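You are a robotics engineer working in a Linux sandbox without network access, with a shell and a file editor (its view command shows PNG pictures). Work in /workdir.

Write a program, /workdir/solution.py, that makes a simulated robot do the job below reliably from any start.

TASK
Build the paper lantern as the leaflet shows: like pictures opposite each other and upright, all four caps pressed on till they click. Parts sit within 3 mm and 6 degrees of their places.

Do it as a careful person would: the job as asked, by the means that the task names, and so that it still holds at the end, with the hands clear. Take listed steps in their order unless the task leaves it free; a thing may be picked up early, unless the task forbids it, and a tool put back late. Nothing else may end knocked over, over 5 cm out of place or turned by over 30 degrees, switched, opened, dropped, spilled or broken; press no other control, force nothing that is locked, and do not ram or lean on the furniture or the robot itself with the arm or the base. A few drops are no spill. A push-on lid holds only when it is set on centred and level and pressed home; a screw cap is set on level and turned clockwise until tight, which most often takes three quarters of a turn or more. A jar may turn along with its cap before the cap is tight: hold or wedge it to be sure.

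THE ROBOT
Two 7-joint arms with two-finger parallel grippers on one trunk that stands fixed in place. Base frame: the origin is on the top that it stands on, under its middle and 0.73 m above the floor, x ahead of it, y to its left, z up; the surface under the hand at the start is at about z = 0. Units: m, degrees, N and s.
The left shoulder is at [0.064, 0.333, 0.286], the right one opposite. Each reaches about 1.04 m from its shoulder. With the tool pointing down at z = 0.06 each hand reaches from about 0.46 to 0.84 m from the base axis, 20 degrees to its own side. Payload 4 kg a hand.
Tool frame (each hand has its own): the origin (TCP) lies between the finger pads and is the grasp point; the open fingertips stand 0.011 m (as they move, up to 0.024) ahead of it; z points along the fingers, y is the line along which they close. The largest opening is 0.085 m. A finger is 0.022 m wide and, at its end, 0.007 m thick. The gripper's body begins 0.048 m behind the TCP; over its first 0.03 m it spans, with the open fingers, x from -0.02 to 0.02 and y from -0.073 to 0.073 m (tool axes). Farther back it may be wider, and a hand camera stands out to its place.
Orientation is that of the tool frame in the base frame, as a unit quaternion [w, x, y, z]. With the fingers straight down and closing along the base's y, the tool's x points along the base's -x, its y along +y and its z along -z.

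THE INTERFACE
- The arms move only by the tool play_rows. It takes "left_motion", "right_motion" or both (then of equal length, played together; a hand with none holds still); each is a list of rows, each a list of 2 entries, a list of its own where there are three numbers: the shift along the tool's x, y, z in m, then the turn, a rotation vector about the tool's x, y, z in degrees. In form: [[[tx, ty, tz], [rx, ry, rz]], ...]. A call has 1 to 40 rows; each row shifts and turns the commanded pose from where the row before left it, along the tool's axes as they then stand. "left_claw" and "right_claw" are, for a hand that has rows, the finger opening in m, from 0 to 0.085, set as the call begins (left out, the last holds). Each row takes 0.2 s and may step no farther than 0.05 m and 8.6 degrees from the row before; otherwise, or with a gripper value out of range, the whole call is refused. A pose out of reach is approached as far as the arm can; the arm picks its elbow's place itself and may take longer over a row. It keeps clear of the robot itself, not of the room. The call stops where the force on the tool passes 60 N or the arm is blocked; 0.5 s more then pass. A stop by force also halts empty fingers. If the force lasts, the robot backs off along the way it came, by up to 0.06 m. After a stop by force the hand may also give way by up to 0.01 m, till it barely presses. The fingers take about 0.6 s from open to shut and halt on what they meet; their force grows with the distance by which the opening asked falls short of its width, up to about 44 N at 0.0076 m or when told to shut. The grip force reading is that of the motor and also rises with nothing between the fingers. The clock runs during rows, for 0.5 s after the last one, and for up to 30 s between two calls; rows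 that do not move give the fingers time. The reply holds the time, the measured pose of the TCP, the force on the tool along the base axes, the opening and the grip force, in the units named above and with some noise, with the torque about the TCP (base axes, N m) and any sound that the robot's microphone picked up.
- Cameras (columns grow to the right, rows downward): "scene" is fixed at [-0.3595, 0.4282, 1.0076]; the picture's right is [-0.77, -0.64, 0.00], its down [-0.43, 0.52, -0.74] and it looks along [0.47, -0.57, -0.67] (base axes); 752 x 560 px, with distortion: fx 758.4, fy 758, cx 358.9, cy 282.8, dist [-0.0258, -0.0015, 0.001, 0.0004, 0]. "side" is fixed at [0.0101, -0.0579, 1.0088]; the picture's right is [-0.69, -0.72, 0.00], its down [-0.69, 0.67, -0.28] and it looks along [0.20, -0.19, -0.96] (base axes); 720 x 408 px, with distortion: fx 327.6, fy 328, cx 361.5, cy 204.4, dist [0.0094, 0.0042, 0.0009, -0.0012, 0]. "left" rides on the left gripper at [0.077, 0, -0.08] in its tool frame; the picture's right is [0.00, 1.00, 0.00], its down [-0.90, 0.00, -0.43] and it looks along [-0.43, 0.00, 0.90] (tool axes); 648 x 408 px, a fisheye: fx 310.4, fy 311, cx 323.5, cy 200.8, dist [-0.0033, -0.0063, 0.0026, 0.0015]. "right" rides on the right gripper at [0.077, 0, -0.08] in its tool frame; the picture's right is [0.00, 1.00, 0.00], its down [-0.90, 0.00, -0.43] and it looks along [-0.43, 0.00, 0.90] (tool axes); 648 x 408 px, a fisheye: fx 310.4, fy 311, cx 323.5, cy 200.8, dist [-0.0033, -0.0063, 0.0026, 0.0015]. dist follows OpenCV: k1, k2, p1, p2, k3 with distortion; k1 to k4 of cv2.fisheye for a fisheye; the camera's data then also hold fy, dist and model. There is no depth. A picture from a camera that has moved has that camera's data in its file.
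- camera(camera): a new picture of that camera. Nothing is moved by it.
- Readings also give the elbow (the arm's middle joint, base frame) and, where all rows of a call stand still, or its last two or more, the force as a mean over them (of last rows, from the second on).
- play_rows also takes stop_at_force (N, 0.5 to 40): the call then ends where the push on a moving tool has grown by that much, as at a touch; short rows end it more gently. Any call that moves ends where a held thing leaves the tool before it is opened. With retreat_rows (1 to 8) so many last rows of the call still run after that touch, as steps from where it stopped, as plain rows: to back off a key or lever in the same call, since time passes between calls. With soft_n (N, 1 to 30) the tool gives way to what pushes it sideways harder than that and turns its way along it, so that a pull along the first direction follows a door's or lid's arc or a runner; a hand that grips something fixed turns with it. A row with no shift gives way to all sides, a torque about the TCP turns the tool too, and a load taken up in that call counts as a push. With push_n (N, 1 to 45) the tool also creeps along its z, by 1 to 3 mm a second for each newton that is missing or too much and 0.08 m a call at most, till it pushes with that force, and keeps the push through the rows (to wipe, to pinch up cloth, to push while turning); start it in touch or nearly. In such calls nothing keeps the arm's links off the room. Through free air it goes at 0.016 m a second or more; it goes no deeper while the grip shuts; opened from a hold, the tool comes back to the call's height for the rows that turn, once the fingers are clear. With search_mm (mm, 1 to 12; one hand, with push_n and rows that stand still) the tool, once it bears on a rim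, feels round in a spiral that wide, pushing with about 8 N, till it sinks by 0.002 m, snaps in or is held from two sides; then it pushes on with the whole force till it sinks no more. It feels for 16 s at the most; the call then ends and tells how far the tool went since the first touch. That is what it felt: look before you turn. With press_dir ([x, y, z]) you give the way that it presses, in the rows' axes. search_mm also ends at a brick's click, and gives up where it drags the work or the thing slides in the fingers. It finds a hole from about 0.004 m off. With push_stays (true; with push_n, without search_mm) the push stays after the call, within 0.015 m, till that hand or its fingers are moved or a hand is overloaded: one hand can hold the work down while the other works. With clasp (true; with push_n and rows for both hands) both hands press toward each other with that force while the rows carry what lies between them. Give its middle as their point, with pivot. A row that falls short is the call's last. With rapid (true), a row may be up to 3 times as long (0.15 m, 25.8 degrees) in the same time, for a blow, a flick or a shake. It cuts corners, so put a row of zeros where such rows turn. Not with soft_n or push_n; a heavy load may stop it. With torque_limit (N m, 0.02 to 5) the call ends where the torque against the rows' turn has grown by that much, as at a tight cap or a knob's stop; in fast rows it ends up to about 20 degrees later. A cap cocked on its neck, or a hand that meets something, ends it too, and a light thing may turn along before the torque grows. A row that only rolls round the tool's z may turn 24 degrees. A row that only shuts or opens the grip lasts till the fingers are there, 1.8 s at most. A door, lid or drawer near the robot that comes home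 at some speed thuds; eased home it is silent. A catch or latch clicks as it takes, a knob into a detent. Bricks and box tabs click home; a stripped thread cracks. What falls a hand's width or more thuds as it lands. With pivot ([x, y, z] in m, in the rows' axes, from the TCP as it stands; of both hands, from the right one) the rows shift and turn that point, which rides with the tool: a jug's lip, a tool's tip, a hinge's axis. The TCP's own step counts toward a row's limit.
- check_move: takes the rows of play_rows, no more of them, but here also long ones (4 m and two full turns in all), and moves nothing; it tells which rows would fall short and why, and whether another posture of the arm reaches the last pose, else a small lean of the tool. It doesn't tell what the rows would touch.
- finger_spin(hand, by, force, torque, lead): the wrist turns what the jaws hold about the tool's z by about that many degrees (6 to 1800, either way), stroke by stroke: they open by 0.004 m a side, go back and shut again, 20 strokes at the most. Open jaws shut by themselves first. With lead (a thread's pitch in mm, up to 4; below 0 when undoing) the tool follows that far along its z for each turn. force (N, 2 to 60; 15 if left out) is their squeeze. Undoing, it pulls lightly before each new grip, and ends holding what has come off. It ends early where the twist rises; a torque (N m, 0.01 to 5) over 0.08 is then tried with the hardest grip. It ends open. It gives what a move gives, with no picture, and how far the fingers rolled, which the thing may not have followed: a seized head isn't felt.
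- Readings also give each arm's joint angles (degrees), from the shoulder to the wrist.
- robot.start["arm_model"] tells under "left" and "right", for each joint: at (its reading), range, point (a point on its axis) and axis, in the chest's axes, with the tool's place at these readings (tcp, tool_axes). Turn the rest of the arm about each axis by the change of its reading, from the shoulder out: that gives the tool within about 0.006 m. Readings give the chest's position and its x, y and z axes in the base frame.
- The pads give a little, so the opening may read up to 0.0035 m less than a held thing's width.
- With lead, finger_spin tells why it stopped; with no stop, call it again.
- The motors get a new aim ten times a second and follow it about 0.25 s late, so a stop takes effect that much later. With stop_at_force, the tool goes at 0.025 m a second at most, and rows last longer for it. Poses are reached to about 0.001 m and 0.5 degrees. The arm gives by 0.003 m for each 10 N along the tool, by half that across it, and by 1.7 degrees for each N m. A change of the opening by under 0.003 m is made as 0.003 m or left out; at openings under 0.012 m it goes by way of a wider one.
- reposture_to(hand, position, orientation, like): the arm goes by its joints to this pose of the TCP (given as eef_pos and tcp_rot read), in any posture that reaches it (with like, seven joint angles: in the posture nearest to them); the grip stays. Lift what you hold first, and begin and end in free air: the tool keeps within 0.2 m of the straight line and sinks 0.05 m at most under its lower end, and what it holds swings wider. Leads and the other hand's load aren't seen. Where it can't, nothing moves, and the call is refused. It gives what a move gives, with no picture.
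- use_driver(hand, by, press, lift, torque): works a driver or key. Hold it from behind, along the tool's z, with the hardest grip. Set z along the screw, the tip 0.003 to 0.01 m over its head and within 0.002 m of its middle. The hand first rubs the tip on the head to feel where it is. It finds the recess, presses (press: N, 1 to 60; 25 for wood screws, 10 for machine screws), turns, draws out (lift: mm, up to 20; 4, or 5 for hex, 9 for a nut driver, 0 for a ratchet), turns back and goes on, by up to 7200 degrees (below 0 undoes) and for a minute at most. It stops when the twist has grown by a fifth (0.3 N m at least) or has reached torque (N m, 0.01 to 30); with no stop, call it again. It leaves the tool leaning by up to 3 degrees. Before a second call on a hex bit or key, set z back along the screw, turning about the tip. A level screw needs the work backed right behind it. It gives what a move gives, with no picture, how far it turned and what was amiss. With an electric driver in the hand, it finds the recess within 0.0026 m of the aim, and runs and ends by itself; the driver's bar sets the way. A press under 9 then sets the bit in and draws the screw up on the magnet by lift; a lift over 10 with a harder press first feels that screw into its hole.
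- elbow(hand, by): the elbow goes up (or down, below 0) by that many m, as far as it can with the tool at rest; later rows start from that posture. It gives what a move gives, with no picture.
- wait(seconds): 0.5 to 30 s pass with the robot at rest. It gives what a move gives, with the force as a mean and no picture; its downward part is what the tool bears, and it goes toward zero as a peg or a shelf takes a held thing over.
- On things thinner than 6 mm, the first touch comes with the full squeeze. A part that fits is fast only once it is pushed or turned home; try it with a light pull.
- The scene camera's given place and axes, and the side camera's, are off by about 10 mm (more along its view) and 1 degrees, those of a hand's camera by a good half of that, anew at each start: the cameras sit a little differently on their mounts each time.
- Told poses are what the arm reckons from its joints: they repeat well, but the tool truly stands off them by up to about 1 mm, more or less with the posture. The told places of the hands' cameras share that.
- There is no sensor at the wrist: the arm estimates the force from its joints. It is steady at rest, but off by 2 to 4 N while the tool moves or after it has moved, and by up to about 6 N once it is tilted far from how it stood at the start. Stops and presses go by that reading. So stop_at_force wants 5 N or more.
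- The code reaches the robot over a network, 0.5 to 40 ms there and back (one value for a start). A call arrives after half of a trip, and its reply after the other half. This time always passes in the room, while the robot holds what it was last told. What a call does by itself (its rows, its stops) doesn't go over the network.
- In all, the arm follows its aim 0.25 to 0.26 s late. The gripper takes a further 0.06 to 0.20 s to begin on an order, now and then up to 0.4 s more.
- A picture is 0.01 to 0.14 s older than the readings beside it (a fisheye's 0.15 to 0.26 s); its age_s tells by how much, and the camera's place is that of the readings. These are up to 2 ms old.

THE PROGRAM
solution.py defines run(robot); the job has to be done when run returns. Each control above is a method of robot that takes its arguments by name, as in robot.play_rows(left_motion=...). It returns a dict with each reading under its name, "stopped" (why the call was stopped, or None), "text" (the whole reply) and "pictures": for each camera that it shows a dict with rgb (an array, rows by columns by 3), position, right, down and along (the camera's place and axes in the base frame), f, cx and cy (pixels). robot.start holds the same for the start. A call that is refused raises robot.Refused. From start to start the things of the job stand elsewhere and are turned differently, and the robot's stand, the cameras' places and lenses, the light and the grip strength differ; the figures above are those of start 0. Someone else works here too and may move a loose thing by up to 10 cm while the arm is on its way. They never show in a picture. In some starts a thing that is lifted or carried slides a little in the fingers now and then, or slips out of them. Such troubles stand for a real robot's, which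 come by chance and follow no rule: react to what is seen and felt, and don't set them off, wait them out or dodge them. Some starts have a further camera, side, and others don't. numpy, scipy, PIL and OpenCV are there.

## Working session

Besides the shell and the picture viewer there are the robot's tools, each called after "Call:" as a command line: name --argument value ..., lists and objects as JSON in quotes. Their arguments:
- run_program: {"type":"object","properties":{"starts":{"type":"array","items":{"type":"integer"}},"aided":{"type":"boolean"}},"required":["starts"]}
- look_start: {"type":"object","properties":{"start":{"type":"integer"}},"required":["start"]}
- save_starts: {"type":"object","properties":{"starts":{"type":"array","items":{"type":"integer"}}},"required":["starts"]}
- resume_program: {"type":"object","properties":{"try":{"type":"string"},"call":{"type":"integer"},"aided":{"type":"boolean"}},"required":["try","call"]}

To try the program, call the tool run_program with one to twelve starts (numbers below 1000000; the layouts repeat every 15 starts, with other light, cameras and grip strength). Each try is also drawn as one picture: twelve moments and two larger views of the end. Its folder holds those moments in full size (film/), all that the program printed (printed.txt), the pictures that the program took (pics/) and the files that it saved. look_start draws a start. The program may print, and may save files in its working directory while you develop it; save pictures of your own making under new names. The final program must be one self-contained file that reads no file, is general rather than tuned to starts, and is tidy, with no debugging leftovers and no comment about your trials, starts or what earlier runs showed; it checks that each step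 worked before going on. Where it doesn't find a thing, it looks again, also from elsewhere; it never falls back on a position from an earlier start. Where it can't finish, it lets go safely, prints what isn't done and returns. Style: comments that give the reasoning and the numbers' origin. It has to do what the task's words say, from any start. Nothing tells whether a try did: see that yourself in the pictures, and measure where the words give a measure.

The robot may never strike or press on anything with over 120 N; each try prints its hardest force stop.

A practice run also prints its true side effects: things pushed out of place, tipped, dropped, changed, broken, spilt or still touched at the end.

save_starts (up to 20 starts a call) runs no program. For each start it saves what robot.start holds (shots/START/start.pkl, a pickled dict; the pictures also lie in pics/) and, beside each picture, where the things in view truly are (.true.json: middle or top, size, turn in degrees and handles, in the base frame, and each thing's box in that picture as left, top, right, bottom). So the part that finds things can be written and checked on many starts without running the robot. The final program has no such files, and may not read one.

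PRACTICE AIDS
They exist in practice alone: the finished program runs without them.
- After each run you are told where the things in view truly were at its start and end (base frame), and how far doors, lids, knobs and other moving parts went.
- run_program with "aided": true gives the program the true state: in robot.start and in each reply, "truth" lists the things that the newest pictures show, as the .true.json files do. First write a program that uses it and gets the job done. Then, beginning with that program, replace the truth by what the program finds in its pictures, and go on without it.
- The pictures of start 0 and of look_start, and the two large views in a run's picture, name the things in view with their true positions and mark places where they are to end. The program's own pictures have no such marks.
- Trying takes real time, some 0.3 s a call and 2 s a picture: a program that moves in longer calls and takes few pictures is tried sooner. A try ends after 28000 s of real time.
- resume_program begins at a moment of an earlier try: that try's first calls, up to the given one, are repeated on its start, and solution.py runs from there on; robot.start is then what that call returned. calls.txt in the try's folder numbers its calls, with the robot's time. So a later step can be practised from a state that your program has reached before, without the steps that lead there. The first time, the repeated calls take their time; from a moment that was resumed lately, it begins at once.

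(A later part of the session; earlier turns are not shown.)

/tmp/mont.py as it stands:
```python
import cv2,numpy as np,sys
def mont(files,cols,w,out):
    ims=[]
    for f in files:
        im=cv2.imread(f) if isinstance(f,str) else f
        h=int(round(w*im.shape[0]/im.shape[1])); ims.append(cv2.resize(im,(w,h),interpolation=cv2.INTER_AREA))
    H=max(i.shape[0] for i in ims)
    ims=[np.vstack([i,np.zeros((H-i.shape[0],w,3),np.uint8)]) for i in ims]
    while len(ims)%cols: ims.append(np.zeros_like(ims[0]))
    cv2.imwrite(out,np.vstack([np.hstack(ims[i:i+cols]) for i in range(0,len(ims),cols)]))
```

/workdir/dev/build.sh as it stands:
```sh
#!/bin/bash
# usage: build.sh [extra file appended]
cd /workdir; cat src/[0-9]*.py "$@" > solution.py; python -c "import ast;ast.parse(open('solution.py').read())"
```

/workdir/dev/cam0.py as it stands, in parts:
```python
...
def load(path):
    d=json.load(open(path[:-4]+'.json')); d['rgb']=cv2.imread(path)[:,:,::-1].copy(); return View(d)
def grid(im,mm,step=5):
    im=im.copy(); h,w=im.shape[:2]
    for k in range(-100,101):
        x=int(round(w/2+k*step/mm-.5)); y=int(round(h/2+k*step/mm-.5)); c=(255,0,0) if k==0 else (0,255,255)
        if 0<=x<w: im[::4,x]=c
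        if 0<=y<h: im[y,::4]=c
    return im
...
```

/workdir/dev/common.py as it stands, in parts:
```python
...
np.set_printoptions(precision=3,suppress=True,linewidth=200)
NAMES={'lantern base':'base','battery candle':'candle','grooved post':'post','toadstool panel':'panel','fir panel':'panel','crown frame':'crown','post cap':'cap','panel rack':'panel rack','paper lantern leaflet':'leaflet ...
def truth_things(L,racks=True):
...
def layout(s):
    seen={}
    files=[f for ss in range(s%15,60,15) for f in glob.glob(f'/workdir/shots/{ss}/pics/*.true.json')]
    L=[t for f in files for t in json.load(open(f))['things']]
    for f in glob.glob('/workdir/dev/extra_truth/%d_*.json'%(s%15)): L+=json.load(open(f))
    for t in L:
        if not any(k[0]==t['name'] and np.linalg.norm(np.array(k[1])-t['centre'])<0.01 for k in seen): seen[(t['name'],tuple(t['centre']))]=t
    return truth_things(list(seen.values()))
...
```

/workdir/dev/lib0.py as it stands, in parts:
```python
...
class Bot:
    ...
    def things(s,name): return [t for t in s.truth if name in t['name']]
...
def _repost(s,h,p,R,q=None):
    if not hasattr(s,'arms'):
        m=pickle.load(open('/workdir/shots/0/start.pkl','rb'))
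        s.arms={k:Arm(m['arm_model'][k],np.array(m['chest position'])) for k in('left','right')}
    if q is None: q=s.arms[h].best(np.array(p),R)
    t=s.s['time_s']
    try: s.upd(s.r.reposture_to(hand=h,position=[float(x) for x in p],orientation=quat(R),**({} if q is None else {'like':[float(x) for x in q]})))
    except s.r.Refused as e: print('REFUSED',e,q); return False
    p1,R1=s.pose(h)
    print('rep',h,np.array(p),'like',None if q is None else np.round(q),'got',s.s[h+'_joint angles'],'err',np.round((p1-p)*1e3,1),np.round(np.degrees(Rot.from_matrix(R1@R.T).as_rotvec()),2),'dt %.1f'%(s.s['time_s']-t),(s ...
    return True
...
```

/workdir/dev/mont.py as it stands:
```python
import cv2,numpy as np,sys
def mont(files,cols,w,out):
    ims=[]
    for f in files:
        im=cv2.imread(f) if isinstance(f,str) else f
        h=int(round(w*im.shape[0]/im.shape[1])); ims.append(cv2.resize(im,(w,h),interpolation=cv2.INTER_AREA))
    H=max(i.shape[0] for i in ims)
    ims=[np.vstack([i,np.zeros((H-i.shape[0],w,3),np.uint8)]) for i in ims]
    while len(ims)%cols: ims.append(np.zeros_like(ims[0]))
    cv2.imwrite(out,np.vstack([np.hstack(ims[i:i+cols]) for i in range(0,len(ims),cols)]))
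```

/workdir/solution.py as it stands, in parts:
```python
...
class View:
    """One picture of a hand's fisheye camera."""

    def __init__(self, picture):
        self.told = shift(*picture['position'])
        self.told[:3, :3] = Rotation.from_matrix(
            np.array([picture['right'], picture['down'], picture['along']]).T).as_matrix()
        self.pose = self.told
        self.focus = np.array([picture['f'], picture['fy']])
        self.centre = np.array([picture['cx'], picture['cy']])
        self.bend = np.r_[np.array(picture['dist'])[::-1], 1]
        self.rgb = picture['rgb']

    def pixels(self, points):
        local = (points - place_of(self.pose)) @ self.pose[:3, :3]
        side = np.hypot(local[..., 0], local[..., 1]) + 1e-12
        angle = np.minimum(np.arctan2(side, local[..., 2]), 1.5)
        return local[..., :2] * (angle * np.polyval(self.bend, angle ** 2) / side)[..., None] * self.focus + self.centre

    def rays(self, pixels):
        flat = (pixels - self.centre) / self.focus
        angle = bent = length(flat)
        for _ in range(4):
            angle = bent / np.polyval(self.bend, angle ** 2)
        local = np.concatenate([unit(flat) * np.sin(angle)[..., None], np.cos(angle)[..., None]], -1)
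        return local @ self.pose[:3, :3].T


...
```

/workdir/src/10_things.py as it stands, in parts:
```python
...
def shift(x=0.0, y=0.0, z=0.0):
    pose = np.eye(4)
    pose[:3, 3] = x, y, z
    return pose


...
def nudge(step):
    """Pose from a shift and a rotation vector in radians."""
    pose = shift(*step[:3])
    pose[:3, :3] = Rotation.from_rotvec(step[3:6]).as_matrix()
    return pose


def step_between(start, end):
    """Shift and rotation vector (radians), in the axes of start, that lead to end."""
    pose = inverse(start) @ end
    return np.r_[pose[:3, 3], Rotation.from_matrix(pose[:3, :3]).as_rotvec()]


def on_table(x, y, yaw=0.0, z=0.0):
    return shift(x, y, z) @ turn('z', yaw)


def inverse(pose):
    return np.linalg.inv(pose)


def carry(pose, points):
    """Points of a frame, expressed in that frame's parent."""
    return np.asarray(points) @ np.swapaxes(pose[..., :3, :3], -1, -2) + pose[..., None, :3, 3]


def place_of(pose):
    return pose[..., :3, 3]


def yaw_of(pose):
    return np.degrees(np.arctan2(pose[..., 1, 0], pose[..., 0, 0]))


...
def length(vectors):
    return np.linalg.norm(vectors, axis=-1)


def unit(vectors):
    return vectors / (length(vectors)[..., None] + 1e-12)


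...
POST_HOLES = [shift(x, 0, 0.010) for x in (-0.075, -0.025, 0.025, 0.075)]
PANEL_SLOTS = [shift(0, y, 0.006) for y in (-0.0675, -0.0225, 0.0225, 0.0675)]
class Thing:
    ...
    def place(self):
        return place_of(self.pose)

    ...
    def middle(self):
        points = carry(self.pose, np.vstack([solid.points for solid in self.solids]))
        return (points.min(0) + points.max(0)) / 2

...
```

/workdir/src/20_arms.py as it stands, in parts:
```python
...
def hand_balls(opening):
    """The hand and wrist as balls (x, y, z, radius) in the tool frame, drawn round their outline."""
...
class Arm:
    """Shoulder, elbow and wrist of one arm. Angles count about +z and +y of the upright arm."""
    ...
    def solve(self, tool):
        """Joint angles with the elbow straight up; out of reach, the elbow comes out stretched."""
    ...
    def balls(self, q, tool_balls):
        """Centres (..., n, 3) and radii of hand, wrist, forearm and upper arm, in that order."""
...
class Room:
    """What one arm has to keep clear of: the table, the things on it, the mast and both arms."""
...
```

```bash
cd /workdir; cat > src/30_vision.py <<'E'
# ----------------------------------------------------------------------------------------- seeing

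# Every picture sets its own exposure and white balance, so colours are taken relative to the blue
# table in the same picture, as logarithms: lightness, warmth (red over blue) and greenness.
# Each range is (starts, full, full, ends) and was read off pictures under many lights.
ANY = (-99, -98, 98, 99)
COLOURS = {
    'table': ((-1.6, -1.2, 0.3, 0.5), (-0.45, -0.3, 0.18, 0.32), (-0.12, -0.07, 0.07, 0.12)),
    'brown': ((-99, -98, -0.45, -0.25), (0.3, 0.48, 0.92, 1.06), (-0.25, -0.18, 0.0, 0.04)),
    'hole': ((-99, -98, -1.35, -1.0), ANY, ANY),
    'orange': ((-1.8, -1.4, 0.05, 0.25), (0.88, 1.04, 1.6, 1.9), (-0.16, -0.1, 0.03, 0.08)),
    'wood': ((-1.2, -0.7, 98, 99), (0.3, 0.45, 1.1, 1.3), (-0.045, -0.01, 0.16, 0.22)),
    'white': ((-0.35, 0.05, 98, 99), (0.18, 0.3, 0.62, 0.74), (-0.12, -0.07, 0.08, 0.13)),
    'toadstool': ((-2.5, -2.0, 0.1, 0.4), (0.9, 1.15, 98, 99), (-99, -98, -0.25, -0.13)),
    'fir': ((-2.8, -2.3, -0.1, 0.2), (-0.4, -0.2, 0.7, 0.9), (0.12, 0.22, 98, 99)),
}
COARSE = 4          # masks are worked out on every fourth pixel


def sample(image, pixels, outside=0.0):
    """Values of an image at fractional pixels (rows, columns, 2)."""
    return cv2.remap(image, pixels.astype(np.float32), None, cv2.INTER_LINEAR,
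                     borderMode=cv2.BORDER_CONSTANT, borderValue=outside)


class View:
    """One picture of a hand's fisheye camera.

    told is where the arm reckons the camera to be; the hand's mount error comes on top of that.
    robot_balls are the parts of the robot that may stand in the picture.
    """

    def __init__(self, picture, hand, robot_balls):
        self.hand, self.robot_balls, self.rgb = hand, robot_balls, picture['rgb']
        self.told = shift(*picture['position'])
        self.told[:3, :3] = Rotation.from_matrix(
            np.array([picture['right'], picture['down'], picture['along']]).T).as_matrix()
        self.focus = np.array([picture['f'], picture['fy']])
        self.centre = np.array([picture['cx'], picture['cy']])
        self.bend = np.r_[np.array(picture['dist'])[::-1], 1]
        rows, columns = self.rgb.shape[:2]
        self.grid = np.stack(np.meshgrid(np.arange(0, columns, COARSE), np.arange(0, rows, COARSE)), -1) + 1.5
        self.clear = self.not_robot()
        smooth = cv2.GaussianBlur(self.rgb.astype(np.float32), (0, 0), 0.7) + 4      # 4 tames the grain in the dark
        blue = np.where(self.clear > 0.5, smooth[..., 2] - smooth[..., 0], 0)
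        table = blue > max(0.6 * np.percentile(blue, 98), 6)
        self.useful = table.mean() > 0.015
        self.image = smooth / (np.median(smooth[table], 0) if self.useful else np.float32((110, 136, 154)))
        self.masks = {}

    @property
    def pose(self):
        return self.told @ self.hand.mount

    @property
    def eye(self):
        return place_of(self.pose)

    def pixels(self, points):
        local = (points - self.eye) @ self.pose[:3, :3]
        side = np.hypot(local[..., 0], local[..., 1]) + 1e-12
        angle = np.minimum(np.arctan2(side, local[..., 2]), 1.5)
        return local[..., :2] * (angle * np.polyval(self.bend, angle ** 2) / side)[..., None] * self.focus + self.centre

    def rays(self, pixels):
        flat = (pixels - self.centre) / self.focus
        angle = bent = length(flat)
        for _ in range(4):
            angle = bent / np.polyval(self.bend, angle ** 2)
        local = np.concatenate([unit(flat) * np.sin(angle)[..., None], np.cos(angle)[..., None]], -1)
        return local @ self.pose[:3, :3].T

    def enlarge(self, coarse):
        return cv2.resize(coarse.astype(np.float32), None, fx=COARSE, fy=COARSE)[:len(self.rgb), :self.rgb.shape[1]]

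    def not_robot(self):
        """1 where the picture shows the room: not the robot, and not the black rim round the lens."""
        toward = self.robot_balls[:, :3] - self.eye
        reach = (toward ** 2).sum(1) - (self.robot_balls[:, 3] + self.hand.doubt) ** 2
        hidden = (self.rays(self.grid) @ toward[reach > 0].T > np.sqrt(reach[reach > 0])).any(-1)
        return self.enlarge(~hidden & (length(self.grid - self.centre) < 0.97 * self.centre[0]))

    def colour(self, name):
        """For each pixel, from 0 to 1: whether it has that colour."""
        if name not in self.masks:
            red, green, blue = np.moveaxis(np.log(self.image), -1, 0)
            features = (red + green + blue) / 3, red - blue, green - (red + blue) / 2
            mask = np.prod([np.interp(f, span, (0, 1, 1, 0)) for f, span in zip(features, COLOURS[name])], 0)
            if name == 'brown':         # its shaded sides are too dark to show much hue
                mask = np.maximum(mask, np.interp(features[0], (-1.6, -1.2), (1, 0))
                                  * np.interp(features[1], (0.2, 0.35), (0, 1)))
            self.masks[name] = mask.astype(np.float32)
        return self.masks[name]

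    def unexplained(self, things):
        """1 where the picture shows neither the robot nor one of these things."""
        known = cast(self.eye, self.rays(self.grid).reshape(-1, 3), things)[1] >= 0
        return self.clear * (1 - self.enlarge(known.reshape(self.grid.shape[:2])))

    def sees(self, points, things):
        """Whether points on the surface of these things are in sight."""
        toward = points - self.eye
        free = cast(self.eye, unit(toward), things)[0] > length(toward) - 0.002
        return free & (sample(self.clear, self.pixels(points)[None])[0] > 0.9)


def pieces_of(things):
    return [(thing, solid) for thing in things for solid in thing.solids]


def cast(eye, rays, things):
    """For each ray: how far off the first solid is, and its number in pieces_of (-1 for none)."""
    depth, first = np.full(len(rays), np.inf), np.full(len(rays), -1)
    for number, (thing, solid) in enumerate(pieces_of(things)):
        toward = place_of(thing.pose @ solid.frame) - eye
        reach = toward @ toward - solid.half @ solid.half
        near = np.flatnonzero(rays @ toward > (np.sqrt(reach) if reach > 0 else -np.inf))
        if len(near):
            normals = solid.faces[:, :3] @ thing.pose[:3, :3].T
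            outside = normals @ (eye - thing.place) + solid.faces[:, 3]
            closing = rays[near] @ normals.T
            crossing = -outside / np.where(closing == 0, 1e-12, closing)
            enters = np.where(closing < 0, crossing, -np.inf).max(1)
            leaves = np.where(closing >= 0, crossing, np.inf).min(1)
            hit = (0 < enters) & (enters < np.minimum(leaves, depth[near]))
            depth[near[hit]], first[near[hit]] = enters[hit], number
    return depth, first


def outline(view, group, things, spacing=3.0):
    """Points on the outlines of a group of things where the picture should change colour.

    Gives the points, the outward normals in the picture and the colour within.
    """
    pieces, eye = pieces_of(things), view.eye
    points, normals, numbers = [], [], []
    for number, (thing, solid) in enumerate(pieces):
        if thing not in group or solid.colour not in COLOURS:
            continue
        corners = carry(thing.pose, solid.points)
        ahead = unit(unit(corners - eye).mean(0))
        depth = (corners - eye) @ ahead
        if depth.min() < 0.005:
            continue
        across = unit(np.cross(ahead, view.pose[:3, 0]))
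        flat = (corners - eye) @ np.array([np.cross(across, ahead), across]).T / depth[:, None]
        ring = corners[ConvexHull(flat, qhull_options='QJ').vertices]
        sides = np.roll(ring, -1, 0) - ring
        marks = np.r_[0, np.cumsum(length(view.pixels(ring + sides) - view.pixels(ring)) + 1e-9)]
        at = np.interp(np.arange(spacing / 2, marks[-1], spacing), marks, np.arange(len(marks)))
        side = at.astype(int)
        along = ring[side] + sides[side] * (at - side)[:, None]
        tangent = unit(view.pixels(along + 1e-4 * unit(sides[side])) - view.pixels(along))
        points.append(along)
        normals.append(np.c_[tangent[:, 1], -tangent[:, 0]])
        numbers.append(np.full(len(along), number))
    if not points:
        return np.zeros((0, 3)), np.zeros((0, 2)), np.zeros(0, str)
    points, normals, numbers = np.vstack(points), np.vstack(normals), np.concatenate(numbers)
    probes = view.pixels(points) + normals * np.array([-0.7, 1.0, 3.0])[:, None, None]
    depth, first = (a.reshape(3, -1) for a in cast(eye, view.rays(probes).reshape(-1, 3), things))
    colours = np.array([solid.colour for _, solid in pieces] + ['table'])
    distance = length(points - eye)
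    shown = (first[0] == numbers) & (depth[1:] > distance - 0.004).all(0) & (sample(view.clear, probes) > 0.9).all(0)
    shown &= (colours[first[1:]] != colours[numbers]).all(0)
    return points[shown], normals[shown], colours[numbers][shown]


def edges(view, points, normals, colours, reach):
    """Across each outline point: offsets in pixels, and how much each looks like the edge.

    An edge is a peak of the colour gradient with the right colour within and another without.
    """
    steps = np.arange(-reach - 3, reach + 3.1, 0.5)
    lines = view.pixels(points)[:, None] + steps[:, None] * normals[:, None]
    profile, own = sample(view.image, lines), np.zeros(lines.shape[:2])
    for colour in np.unique(colours):
        own[colours == colour] = sample(view.colour(colour), lines[colours == colour])
    slope = length(np.roll(profile, -1, 1) - np.roll(profile, 1, 1))
    before, after = np.roll(slope, 1, 1), np.roll(slope, -1, 1)
    peak = (slope > before) & (slope >= after)
    offsets = steps + 0.25 * (before - after) / np.where(peak, before + after - 2 * slope, -1)
    within = np.maximum(np.roll(own, 3, 1), np.roll(own, 5, 1))
    without = np.minimum(np.roll(own, -3, 1), np.roll(own, -5, 1))
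    strength = peak * np.clip(within - without, 0, 1) * slope / (slope + 0.05) * (sample(view.clear, lines) > 0.9)
    return offsets[:, 6:-6], strength[:, 6:-6]


def sensitivity(view, points, normals, frame):
    """Pixels that each point moves along its normal per shift and turn (radians) of a frame."""
    here = view.pixels(points)
    push = np.stack([((view.pixels(points + 1e-5 * axis) - here) * normals).sum(1) / 1e-5
                     for axis in frame[:3, :3].T], 1)
    return np.c_[push, np.cross(carry(inverse(frame), points), push)]


FLAT = (0.01, 0.01, 0, 0, 0, 6)         # how far a thing that stands on the table may be off (m, degrees)


def fit(views, groups, things, reach=8, hand=None):
    """Moves groups of things until their outlines lie on the edges in the pictures.

    groups holds pairs of things that move together and how far they may be off, in the frame of
    the first. With hand, its camera's mount is fitted too. Gives for each group the share of its
    outline that met an edge, and the number of outline points in sight.
    """
    spreads = [spread for _, spread in groups] + [(0.007, 0.007, 0.01, 1, 1, 1)] * (hand is not None)
    spreads = (np.array(spreads, float) * (1, 1, 1, *np.radians([1, 1, 1]))).ravel()
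    total = np.zeros(len(spreads))
    for reach in (reach, max(3, reach // 2), 3):
        found = []
        for view, (number, (group, _)) in itertools.product(views, enumerate(groups)):
            points, normals, colours = outline(view, group, things)
            if len(points):
                moves = np.zeros((len(points), len(spreads)))
                moves[:, 6 * number:6 * number + 6] = sensitivity(view, points, normals, group[0].pose)
                if hand is not None:
                    moves[:, -6:] = -sensitivity(view, points, normals, view.pose)
                found.append((moves * spreads, *edges(view, points, normals, colours, reach),
                              np.full(len(points), number)))
        if not found:
            return [(0.0, 0)] * len(groups)
        moves, offsets, strength, numbers = (np.concatenate(column) for column in zip(*found))
        step, each = np.zeros(len(spreads)), np.arange(len(moves))
        for width in np.repeat(np.geomspace(reach / 1.5, 0.7, 6), 2):
            weights = strength / (1 + ((offsets - (moves @ step)[:, None]) / width) ** 2) ** 2
            best = weights.argmax(1)
            weight = weights[each, best] * 0.5          # neighbouring points share their errors
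            step = np.linalg.solve(moves.T @ (moves * weight[:, None]) + np.eye(len(step)),
                                   moves.T @ (weight * offsets[each, best]) - total)
        total += step
        changes = (step * spreads).reshape(-1, 6)
        for (group, _), change in zip(groups, changes):
            move = group[0].pose @ nudge(change) @ inverse(group[0].pose)
            for thing in group:
                thing.pose = move @ thing.pose
        if hand is not None:
            hand.mount = hand.mount @ nudge(changes[-1])
    met = ((strength > 0.2) & (np.abs(offsets - (moves @ step)[:, None]) < 1.3)).any(1)
    return [(met[numbers == n].sum() / max(1, (numbers == n).sum()), (numbers == n).sum()) for n in range(len(groups))]


class Map:
    """Pictures laid onto level planes, to search for things whose place is not known."""

    def __init__(self, views, known, middle, radius, cell=0.004):
        self.views, self.cell, self.layers = [view for view in views if view.useful], cell, {}
        self.open = [view.unexplained(known) for view in self.views]
        steps = np.arange(-radius, radius + cell / 2, cell)
        self.places = np.stack(np.meshgrid(middle[0] + steps, middle[1] + steps), -1)

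    def layer(self, colour, height):
        """Share of the views that show this colour at each cell; near views count more."""
        if (colour, height) not in self.layers:
            points = np.dstack([self.places, np.full(self.places.shape[:2], height)])
            seen, total = (0.02 if colour == 'table' else 0.0), 0.025        # hidden cells are most likely table
            for view, mask in zip(self.views, self.open):
                pixels = view.pixels(points)
                weight = sample(mask, pixels) * (0.4 / length(points - view.eye)) ** 3
                seen, total = seen + weight * sample(view.colour(colour), pixels), total + weight
            self.layers[colour, height] = (np.zeros(points.shape[:2]) + seen / total).astype(np.float32)
        return self.layers[colour, height]

    def candidates(self, group, period, count):
        """Best poses for a group of things that is modelled at the origin, with their scores.

        A cut through a solid has the solid's colour from every side, so cuts at a few heights
        make the pattern; a band of table round it tells a thing from a part of a larger one.
        """
        pieces = [(thing, solid) for thing, solid in pieces_of(group) if solid.colour in COLOURS and not solid.mark]
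        corners = [carry(thing.pose, solid.points) for thing, solid in pieces]
        size = int(length(np.vstack(corners)[:, :2]).max() / self.cell) + 8
        fine = np.stack(np.meshgrid(*[(np.arange(-3 * size - 1, 3 * size + 2)) * self.cell / 3] * 2), -1)
        cuts, footprint = {}, 0
        for colour in {solid.colour for _, solid in pieces}:
            heights = np.concatenate([c[:, 2] for c, (_, solid) in zip(corners, pieces) if solid.colour == colour])
            for share in (0.3, 0.8) if np.ptp(heights) > 0.04 else (0.7,):
                height = round(heights.min() + share * np.ptp(heights), 3)
                points = np.dstack([fine, np.full(fine.shape[:2], height)])
                cuts[colour, height] = np.any(
                    [(carry(inverse(thing.pose), points) @ solid.faces[:, :3].T + solid.faces[:, 3] < 0).all(-1)
                     for thing, solid in pieces if solid.colour == colour], 0)
        footprint = np.zeros(fine.shape[:2], np.uint8)
        for c in corners:
            if c[:, 2].min() < 0.005:
                cv2.fillConvexPoly(footprint, cv2.convexHull(np.int32(c[:, :2] * 3 / self.cell + 3 * size + 1.5)), 1)
        away = cv2.distanceTransform(1 - footprint, cv2.DIST_L2, 5) / 3
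        cuts['table', 0.0] = (away > 1.5) & (away < 5)
        yaws = np.arange(0, period, np.degrees(1.5 / size)) if period else [0]
        best, best_yaw = np.zeros(self.places.shape[:2]), np.zeros(self.places.shape[:2])
        for yaw in yaws:
            spin, score = cv2.getRotationMatrix2D((3 * size + 1,) * 2, -yaw, 1), 1
            for key, cut in cuts.items():
                pattern = cv2.resize(cv2.warpAffine(np.float32(cut), spin, cut.shape), (2 * size + 1,) * 2,
                                     interpolation=cv2.INTER_AREA)
                score = score * np.maximum(cv2.filter2D(self.layer(*key), -1, pattern / pattern.sum(),
                                                        borderType=cv2.BORDER_CONSTANT), 0)
            best_yaw[score > best] = yaw
            best = np.maximum(best, score)
        found = []
        for _ in range(count):
            at = np.unravel_index(best.argmax(), best.shape)
            found.append((on_table(*self.places[at], best_yaw[at]), best[at] ** (1 / len(cuts))))
            best[length(self.places - self.places[at]) < max(0.018, 0.3 * size * self.cell)] = 0
        return found


E
cat >> dev/common.py <<'E'
_m=pickle.load(open('/workdir/shots/0/start.pkl','rb'))
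ARMS={k:Arm(_m['arm_model'][k],np.array(_m['chest position'])) for k in('left','right')}
class FakeHand:
    def __init__(s): s.mount=np.eye(4); s.doubt=0.007
def tool_of(st,h):
    w,x,y,z=st[h+'_tcp_rot']; T=shift(*st[h+'_eef_pos']); T[:3,:3]=Rotation.from_quat([x,y,z,w]).as_matrix(); return T
def mkview(d,hands):
    h=d['cam']; st=d['state']; B=[]
    for k,a in ARMS.items():
        hb=hand_balls(st[k+'_opening']); p,r=a.balls(np.array(st[k+'_joint angles'])*a.signs,hb); p[:len(hb)]=carry(tool_of(st,k),hb[:,:3])
        B+=[np.c_[p,r],np.c_[np.linspace(a.foot,a.shoulder,8),np.full(8,0.05)]]
    for a,b,r in Room.MAST: B.append(np.c_[np.linspace(a,b,25),np.full(25,r)])
    return View(d,hands[h],np.vstack(B))
def classim(v):
    C={'table':(255,128,0),'brown':(0,0,255),'orange':(0,200,255),'wood':(0,255,0),'white':(255,0,255)}
    im=sum(v.colour(k)[...,None]*np.array(c) for k,c in C.items())
    return np.uint8(np.clip(im,0,255)*(0.3+0.7*v.clear[...,None]))
E
dev/build.sh; python - <<'E'
import sys; sys.path.insert(0,'/workdir/dev')
from common import *
D=pickle.load(open('runs/012_start0/shots.pkl','rb'))['shots']
H={k:FakeHand() for k in ARMS}
t=time.time(); V=[mkview(d,H) for d in D]; print(time.time()-t)
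mont([classim(V[i]) for i in (0,5,6,7)],2,648,'/tmp/m1.png')
known=[]
def proto(kind):
    g=[Thing(kind,np.eye(4))]
    if kind=='post rack': g+=[Thing('post',p) for p in POST_HOLES]
    if kind=='panel rack': g+=[Thing('panel',p) for p in PANEL_SLOTS]
    return g
T=layout(0)
for kind,per,n in [('leaflet',360,1),('panel rack',180,1),('post rack',180,1),('base',90,1),('crown',90,1),('candle',0,1),('cap',0,4)]:
    t=time.time(); M=Map(V,known,(0.3,0),0.9,0.012 if kind=='leaflet' else 0.004)
    C=M.candidates(proto(kind),per,n+2); print(kind,'%.1fs'%(time.time()-t),[(p[:2,3].round(3).tolist(),round(float(yaw_of(p))),round(float(s),2)) for p,s in C])
    for p,s in C[:n]:
        g=proto(kind)
        for th in g: th.pose=p@th.pose
        known+=g; t=time.time(); r=fit(V,[(g,FLAT)],known); print('   fit',g[0].place,yaw_of(g[0].pose).round(1),r,'%.1fs'%(time.time()-t))
    print('   truth',[(t.place[:2].tolist(),round(float(yaw_of(t.pose)))) for t in T if t.kind==kind])
E
```

```text
6.256302118301392
leaflet 6.4s [([0.528, -0.312], -99, 0.8), ([0.504, -0.216], 83, 0.67), ([0.456, -0.384], 67, 0.67)]
   fit [ 0.524 -0.314  0.   ] -96.1 [(np.float64(0.7238095238095238), np.int64(630))] 0.5s
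   truth [([0.526, -0.309], -96)]
panel rack 31.8s [([0.272, 0.02], 88, 0.7), ([0.228, 0.024], 88, 0.58), ([0.316, 0.02], 88, 0.56)]
   fit [0.274 0.019 0.   ] 88.1 [(np.float64(0.4165103189493433), np.int64(1066))] 0.4s
   truth [([0.266, 0.028], -92)]
post rack 24.9s [([0.32, -0.472], 73, 0.76), ([0.336, -0.428], 73, 0.65), ([0.308, -0.52], 73, 0.6)]
   fit [ 0.322 -0.474  0.   ] 74.1 [(np.float64(0.6581059390048154), np.int64(623))] 0.6s
   truth [([0.32175, -0.469], -106)]
base 7.2s [([0.272, -0.192], 25, 0.92), ([0.288, -0.232], 22, 0.73), ([0.064, -0.576], 83, 0.72)]
   fit [ 0.277 -0.192  0.   ] 24.7 [(np.float64(0.5517241379310345), np.int64(580))] 0.4s
   truth [([0.272, -0.188], -66)]
crown 6.9s [([0.064, -0.576], 81, 0.93), ([0.112, -0.584], 81, 0.57), ([0.072, -0.528], 78, 0.56)]
   fit [ 0.065 -0.579  0.   ] 81.4 [(np.float64(0.582018927444795), np.int64(634))] 0.4s
   truth [([0.061, -0.575], -9)]
candle 2.1s [([0.032, -0.196], 0, 0.81), ([0.508, -0.68], 0, 0.78), ([0.5, -0.7], 0, 0.69)]
   fit [ 0.033 -0.195  0.   ] -0.1 [(np.float64(0.4838709677419355), np.int64(93))] 0.1s
   truth [([0.03, -0.193], 2)]
cap 1.6s [([0.036, -0.252], 0, 0.81), ([0.144, -0.44], 0, 0.78), ([0.172, -0.356], 0, 0.77), ([0.056, -0.08], 0, 0.69), ([0.104, -0.624], 0, 0.65), ([0.196, -0.208], 0, 0.64)]
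   fit [ 0.034 -0.254  0.   ] 0.0 [(np.float64(0.75), np.int64(24))] 0.2s
   fit [ 0.14  -0.438  0.   ] -0.1 [(np.float64(0.5441176470588235), np.int64(68))] 0.1s
   fit [ 0.17  -0.357  0.   ] 0.0 [(np.float64(0.5428571428571428), np.int64(70))] 0.1s
   fit [ 0.053 -0.079  0.   ] -0.1 [(np.float64(0.41025641025641024), np.int64(39))] 0.1s
   truth [([0.059, -0.069], -114), ([0.028, -0.255], 112), ([0.17, -0.352], 143), ([0.141, -0.434], -18)]
```

View /tmp/m1.png

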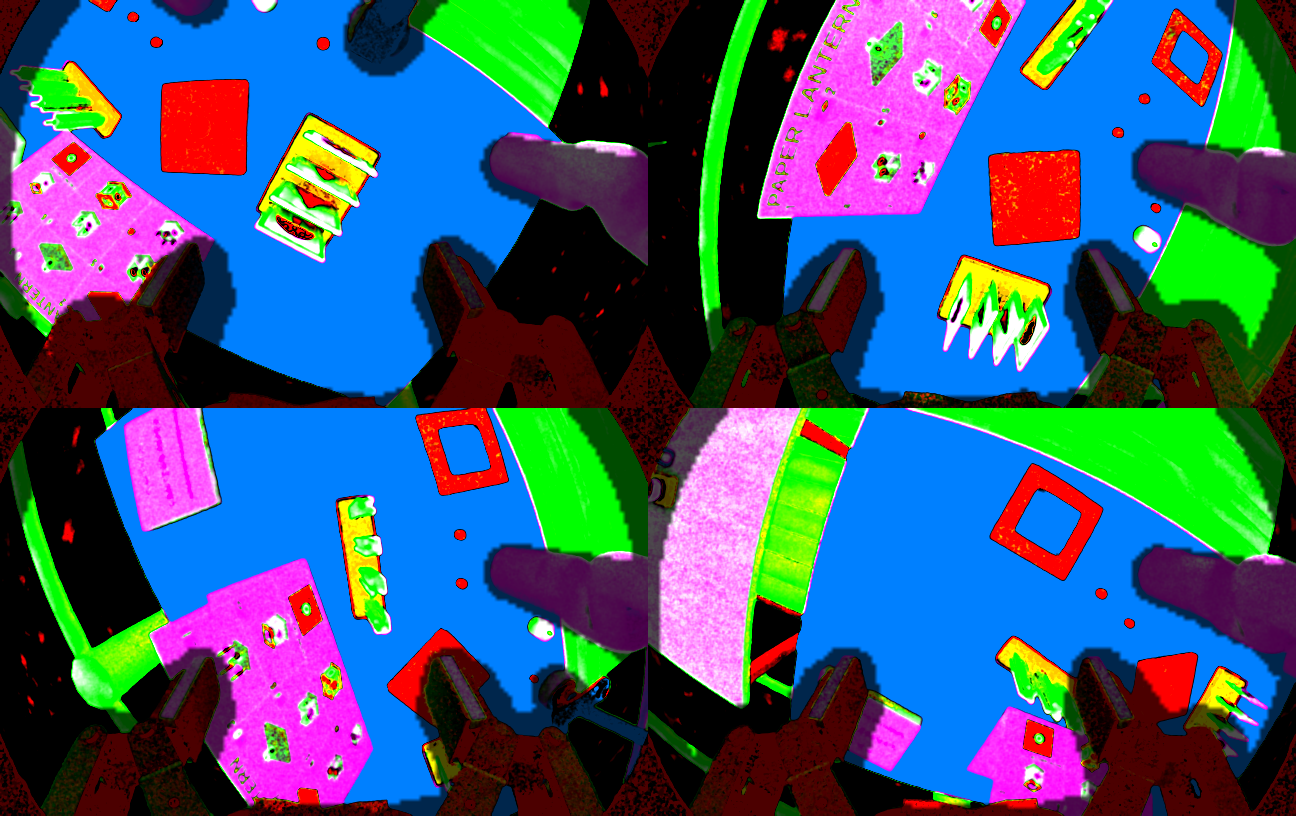

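```bash
cd /workdir; env | grep -i -E "thread|omp"; cat > /tmp/prof.py <<'E'
import sys; sys.path.insert(0,'/workdir/dev')
from common import *
import cProfile,pstats
D=pickle.load(open('runs/012_start0/shots.pkl','rb'))['shots']
H={k:FakeHand() for k in ARMS}
def go():
    V=[mkview(d,H) for d in D]
    g=[Thing('panel rack',np.eye(4))]+[Thing('panel',p) for p in PANEL_SLOTS]
    Map(V,[],(0.3,0),0.9).candidates(g,180,2)
cProfile.run('go()','/tmp/p'); pstats.Stats('/tmp/p').sort_stats('tottime').print_stats(8)
E
python /tmp/prof.py | tail -16 | cut -c1-150; OPENBLAS_NUM_THREADS=1 python /tmp/prof.py | tail -16 | cut -c1-150; nproc; cat /sys/fs/cgroup/cpu.max; python -c "import cv2;print(cv2.getNumThreads())"; uptime
```

```text
         15119 function calls (15111 primitive calls) in 30.282 seconds

   Ordered by: internal time
   List reduced from 227 to 8 due to restriction <8>

   ncalls  tottime  percall  cumtime  percall filename:lineno(function)
      296   23.289    0.079   23.289    0.079 {filter2D}
        8    2.296    0.287    2.369    0.296 /workdir/solution.py:461(not_robot)
       32    1.204    0.038    1.418    0.044 /workdir/solution.py:444(pixels)
      578    0.659    0.001    0.659    0.001 {method 'reduce' of 'numpy.ufunc' objects}
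        1    0.600    0.600   27.619   27.619 /workdir/solution.py:649(candidates)
      296    0.381    0.001    3.351    0.011 /workdir/solution.py:637(layer)
       64    0.246    0.004    0.246    0.004 {remap}
       72    0.240    0.003    0.240    0.003 {built-in method numpy._core._multiarray_umath.interp}


         15119 function calls (15111 primitive calls) in 20.311 seconds

   Ordered by: internal time
   List reduced from 227 to 8 due to restriction <8>

   ncalls  tottime  percall  cumtime  percall filename:lineno(function)
      296   16.651    0.056   16.651    0.056 {filter2D}
       32    0.866    0.027    1.030    0.032 /workdir/solution.py:444(pixels)
      578    0.665    0.001    0.665    0.001 {method 'reduce' of 'numpy.ufunc' objects}
      296    0.322    0.001    2.744    0.009 /workdir/solution.py:637(layer)
        1    0.285    0.285   19.881   19.881 /workdir/solution.py:649(candidates)
       72    0.207    0.003    0.207    0.003 {built-in method numpy._core._multiarray_umath.interp}
       32    0.186    0.006    0.825    0.026 /workdir/solution.py:468(colour)
       64    0.170    0.003    0.170    0.003 {remap}


2
2
 01:02:34 up 42 min,  0 users,  load average: 0.95, 0.50, 0.21cat: /sys/fs/cgroup/cpu.max: No such file or directory
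```

```bash
cd /workdir; python - <<'E'
import numpy as np,cv2,time,scipy.fft as F
for n,k in((451,71),(260,49),(451,21)):
    a=np.random.rand(n,n).astype('f4'); p=np.random.rand(k,k).astype('f4')
    for name,f in [('filter2D',lambda:cv2.filter2D(a,-1,p)),('match',lambda:cv2.matchTemplate(a,p,cv2.TM_CCORR)),('fft',lambda:F.irfft2(F.rfft2(p,(F.next_fast_len(n,True),)*2)))]:
        f(); t=time.time()
        for _ in range(10): f()
        print(n,k,name,'%.1f ms'%((time.time()-t)*100))
r=np.random.rand(102,162,3); b=np.random.rand(3,200)
for name,f in [('mm',lambda:(r@b>0.5).any(-1)),('mm2',lambda:(r.reshape(-1,3)@b>0.5).any(-1)),('mm32',lambda:(r.reshape(-1,3).astype('f4')@b.astype('f4')>0.5).any(-1))]:
    f(); t=time.time()
    for _ in range(5): f()
    print(name,'%.1f ms'%((time.time()-t)*200))
E
```

```text
451 71 filter2D 56.1 ms
451 71 match 2.4 ms
451 71 fft 3.5 ms
260 49 filter2D 30.1 ms
260 49 match 1.4 ms
260 49 fft 0.6 ms
451 21 filter2D 33.4 ms
451 21 match 1.2 ms
451 21 fft 1.8 ms
mm 11.5 ms
mm2 6.6 ms
mm32 3.0 ms
```

```bash
cd /workdir; python - <<'E'
s=open('src/30_vision.py').read()
s=s.replace("""                score = score * np.maximum(cv2.filter2D(self.layer(*key), -1, pattern / pattern.sum(),
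                                                        borderType=cv2.BORDER_CONSTANT), 0)
""","""                match = cv2.matchTemplate(np.pad(self.layer(*key), size), pattern / pattern.sum(), cv2.TM_CCORR)
                score = score * np.maximum(match, 0) ** (2 if key[0] == 'table' else 1)
""")
s=s.replace("def fit(views, groups, things, reach=8, hand=None):","def fit(views, groups, things, reach=8, hands=()):")
s=s.replace("the first. With hand, its camera's mount is fitted too.","the first. The mounts of the cameras of hands are fitted too.")
s=s.replace("[(0.007, 0.007, 0.01, 1, 1, 1)] * (hand is not None)","[MOUNT] * len(hands)")
s=s.replace("""                if hand is not None:
                    moves[:, -6:] = -sensitivity(view, points, normals, view.pose)
""","""                if view.hand in hands:
                    column = 6 * (len(groups) + hands.index(view.hand))
                    moves[:, column:column + 6] = -sensitivity(view, points, normals, view.pose)
""")
s=s.replace("""        if hand is not None:
            hand.mount = hand.mount @ nudge(changes[-1])
""","""        for hand, change in zip(hands, changes[len(groups):]):
            hand.mount = hand.mount @ nudge(change)
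""")
s=s.replace("FLAT = (0.01, 0.01, 0, 0, 0, 6)         # how far a thing that stands on the table may be off (m, degrees)\n","""FLAT = (0.01, 0.01, 0, 0, 0, 6)         # how far a thing that stands on the table may be off (m, degrees)
MOUNT = (0.006, 0.006, 0.01, 1, 1, 1)   # and a hand's camera, by the robot's description
""")
s=s.replace("hidden = (self.rays(self.grid) @ toward[reach > 0].T > np.sqrt(reach[reach > 0])).any(-1)","hidden = (np.float32(self.rays(self.grid)) @ np.float32(toward[reach > 0]).T > np.sqrt(reach[reach > 0])).any(-1)")
open('src/30_vision.py','w').write(s)
E
dev/build.sh; export OPENBLAS_NUM_THREADS=1; python - <<'E'
import sys; sys.path.insert(0,'/workdir/dev')
from common import *
import cam0
D=pickle.load(open('runs/012_start0/shots.pkl','rb'))['shots']
H={k:FakeHand() for k in ARMS}
V=[mkview(d,H) for d in D]
def tri(obs):
    A=np.zeros((3,3));b=np.zeros(3)
    for v,uv in obs:
        d=v.rays(np.array(uv,float)); M=np.eye(3)-np.outer(d,d); A+=M;b+=M@v.eye
    return np.linalg.solve(A,b)
print(tri([(V[6],(141,122)),(V[7],(906-648,1178-816))]),tri([(V[6],(217,94)),(V[7],(921-648,1128-816))]))
v=V[6]
for uv in [(141,122),(217,94),(124,17)]:
    d=v.rays(np.array(uv,float)); print(v.eye+d*(0.025-v.eye[2])/d[2])
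known=[]
def proto(kind):
    g=[Thing(kind,np.eye(4))]
    if kind=='post rack': g+=[Thing('post',p) for p in POST_HOLES]
    if kind=='panel rack': g+=[Thing('panel',p) for p in PANEL_SLOTS]
    return g
G=[]
for kind,per,n in [('leaflet',360,1),('panel rack',180,1),('post rack',180,1),('base',90,1),('crown',90,1)]:
    t=time.time(); M=Map(V,known,(0.3,0),0.9,0.012 if kind=='leaflet' else 0.006)
    C=M.candidates(proto(kind),per,n+2); print(kind,'%.1fs'%(time.time()-t),[(p[:2,3].round(3).tolist(),round(float(yaw_of(p))),round(float(s),2)) for p,s in C])
    g=proto(kind)
    for th in g: th.pose=C[0][0]@th.pose
    known+=g; G.append((g,FLAT))
for reach in (10,4,3):
    t=time.time(); r=fit(V,G[1:],known,reach,list(H.values())); print(np.array(r).round(2).tolist(),time.time()-t)
    for h in H.values(): m=step_between(np.eye(4),h.mount); print(m[:3]*1e3,np.degrees(m[3:]))
print([(g[0].place.round(4).tolist(),yaw_of(g[0].pose).round(2)) for g,_ in G])
E
```

```text
[ 0.613  -0.67    0.0587] [ 0.499  -0.6643  0.0046]
[ 0.648  -0.6948  0.025 ]
[ 0.4952 -0.6615  0.025 ]
[ 0.6025 -0.9074  0.025 ]
leaflet 3.9s [([0.528, -0.312], -99, 0.67), ([0.54, -0.204], -93, 0.55), ([0.456, -0.384], 67, 0.55)]
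panel rack 4.8s [([0.27, 0.024], 89, 0.69), ([0.318, 0.024], 89, 0.53), ([0.222, 0.024], 86, 0.52)]
post rack 2.2s [([0.324, -0.474], 72, 0.74), ([0.336, -0.426], 72, 0.62), ([0.306, -0.522], 72, 0.57)]
base 0.8s [([0.27, -0.192], 23, 0.93), ([0.066, -0.576], 86, 0.71), ([0.294, -0.234], 26, 0.64)]
crown 0.5s [([0.066, -0.576], 83, 0.91), ([0.084, -0.462], 79, 0.5), ([0.12, -0.582], 83, 0.49)]
[[0.78, 1024.0], [0.79, 631.0], [0.92, 582.0], [0.92, 627.0]] 1.1948490142822266
[12.9524 -4.3479  6.1427] [-1.4687 -1.1139  0.2998]
[ 0.7567  7.3571 -2.8065] [ 0.2626  0.1169 -0.2709]
[[0.78, 1027.0], [0.79, 633.0], [0.91, 582.0], [0.89, 628.0]] 1.0662612915039062
[14.7003 -5.3194  6.0004] [-1.6009 -1.2322  0.2433]
[ 0.3764  8.1565 -2.8189] [ 0.2813  0.145  -0.3688]
[[0.79, 1027.0], [0.78, 633.0], [0.92, 582.0], [0.9, 628.0]] 1.1721251010894775
[14.9487 -5.308   6.1215] [-1.5992 -1.2487  0.2403]
[ 0.2598  8.2878 -2.984 ] [ 0.2814  0.1516 -0.3846]
[([0.528, -0.312, 0.0], np.float64(-98.99)), ([0.268, 0.0281, 0.0], np.float64(88.29)), ([0.3228, -0.4681, 0.0], np.float64(74.62)), ([0.2722, -0.1874, 0.0], np.float64(24.44)), ([0.0635, -0.5745, 0.0], np.float64(81.65))]
```

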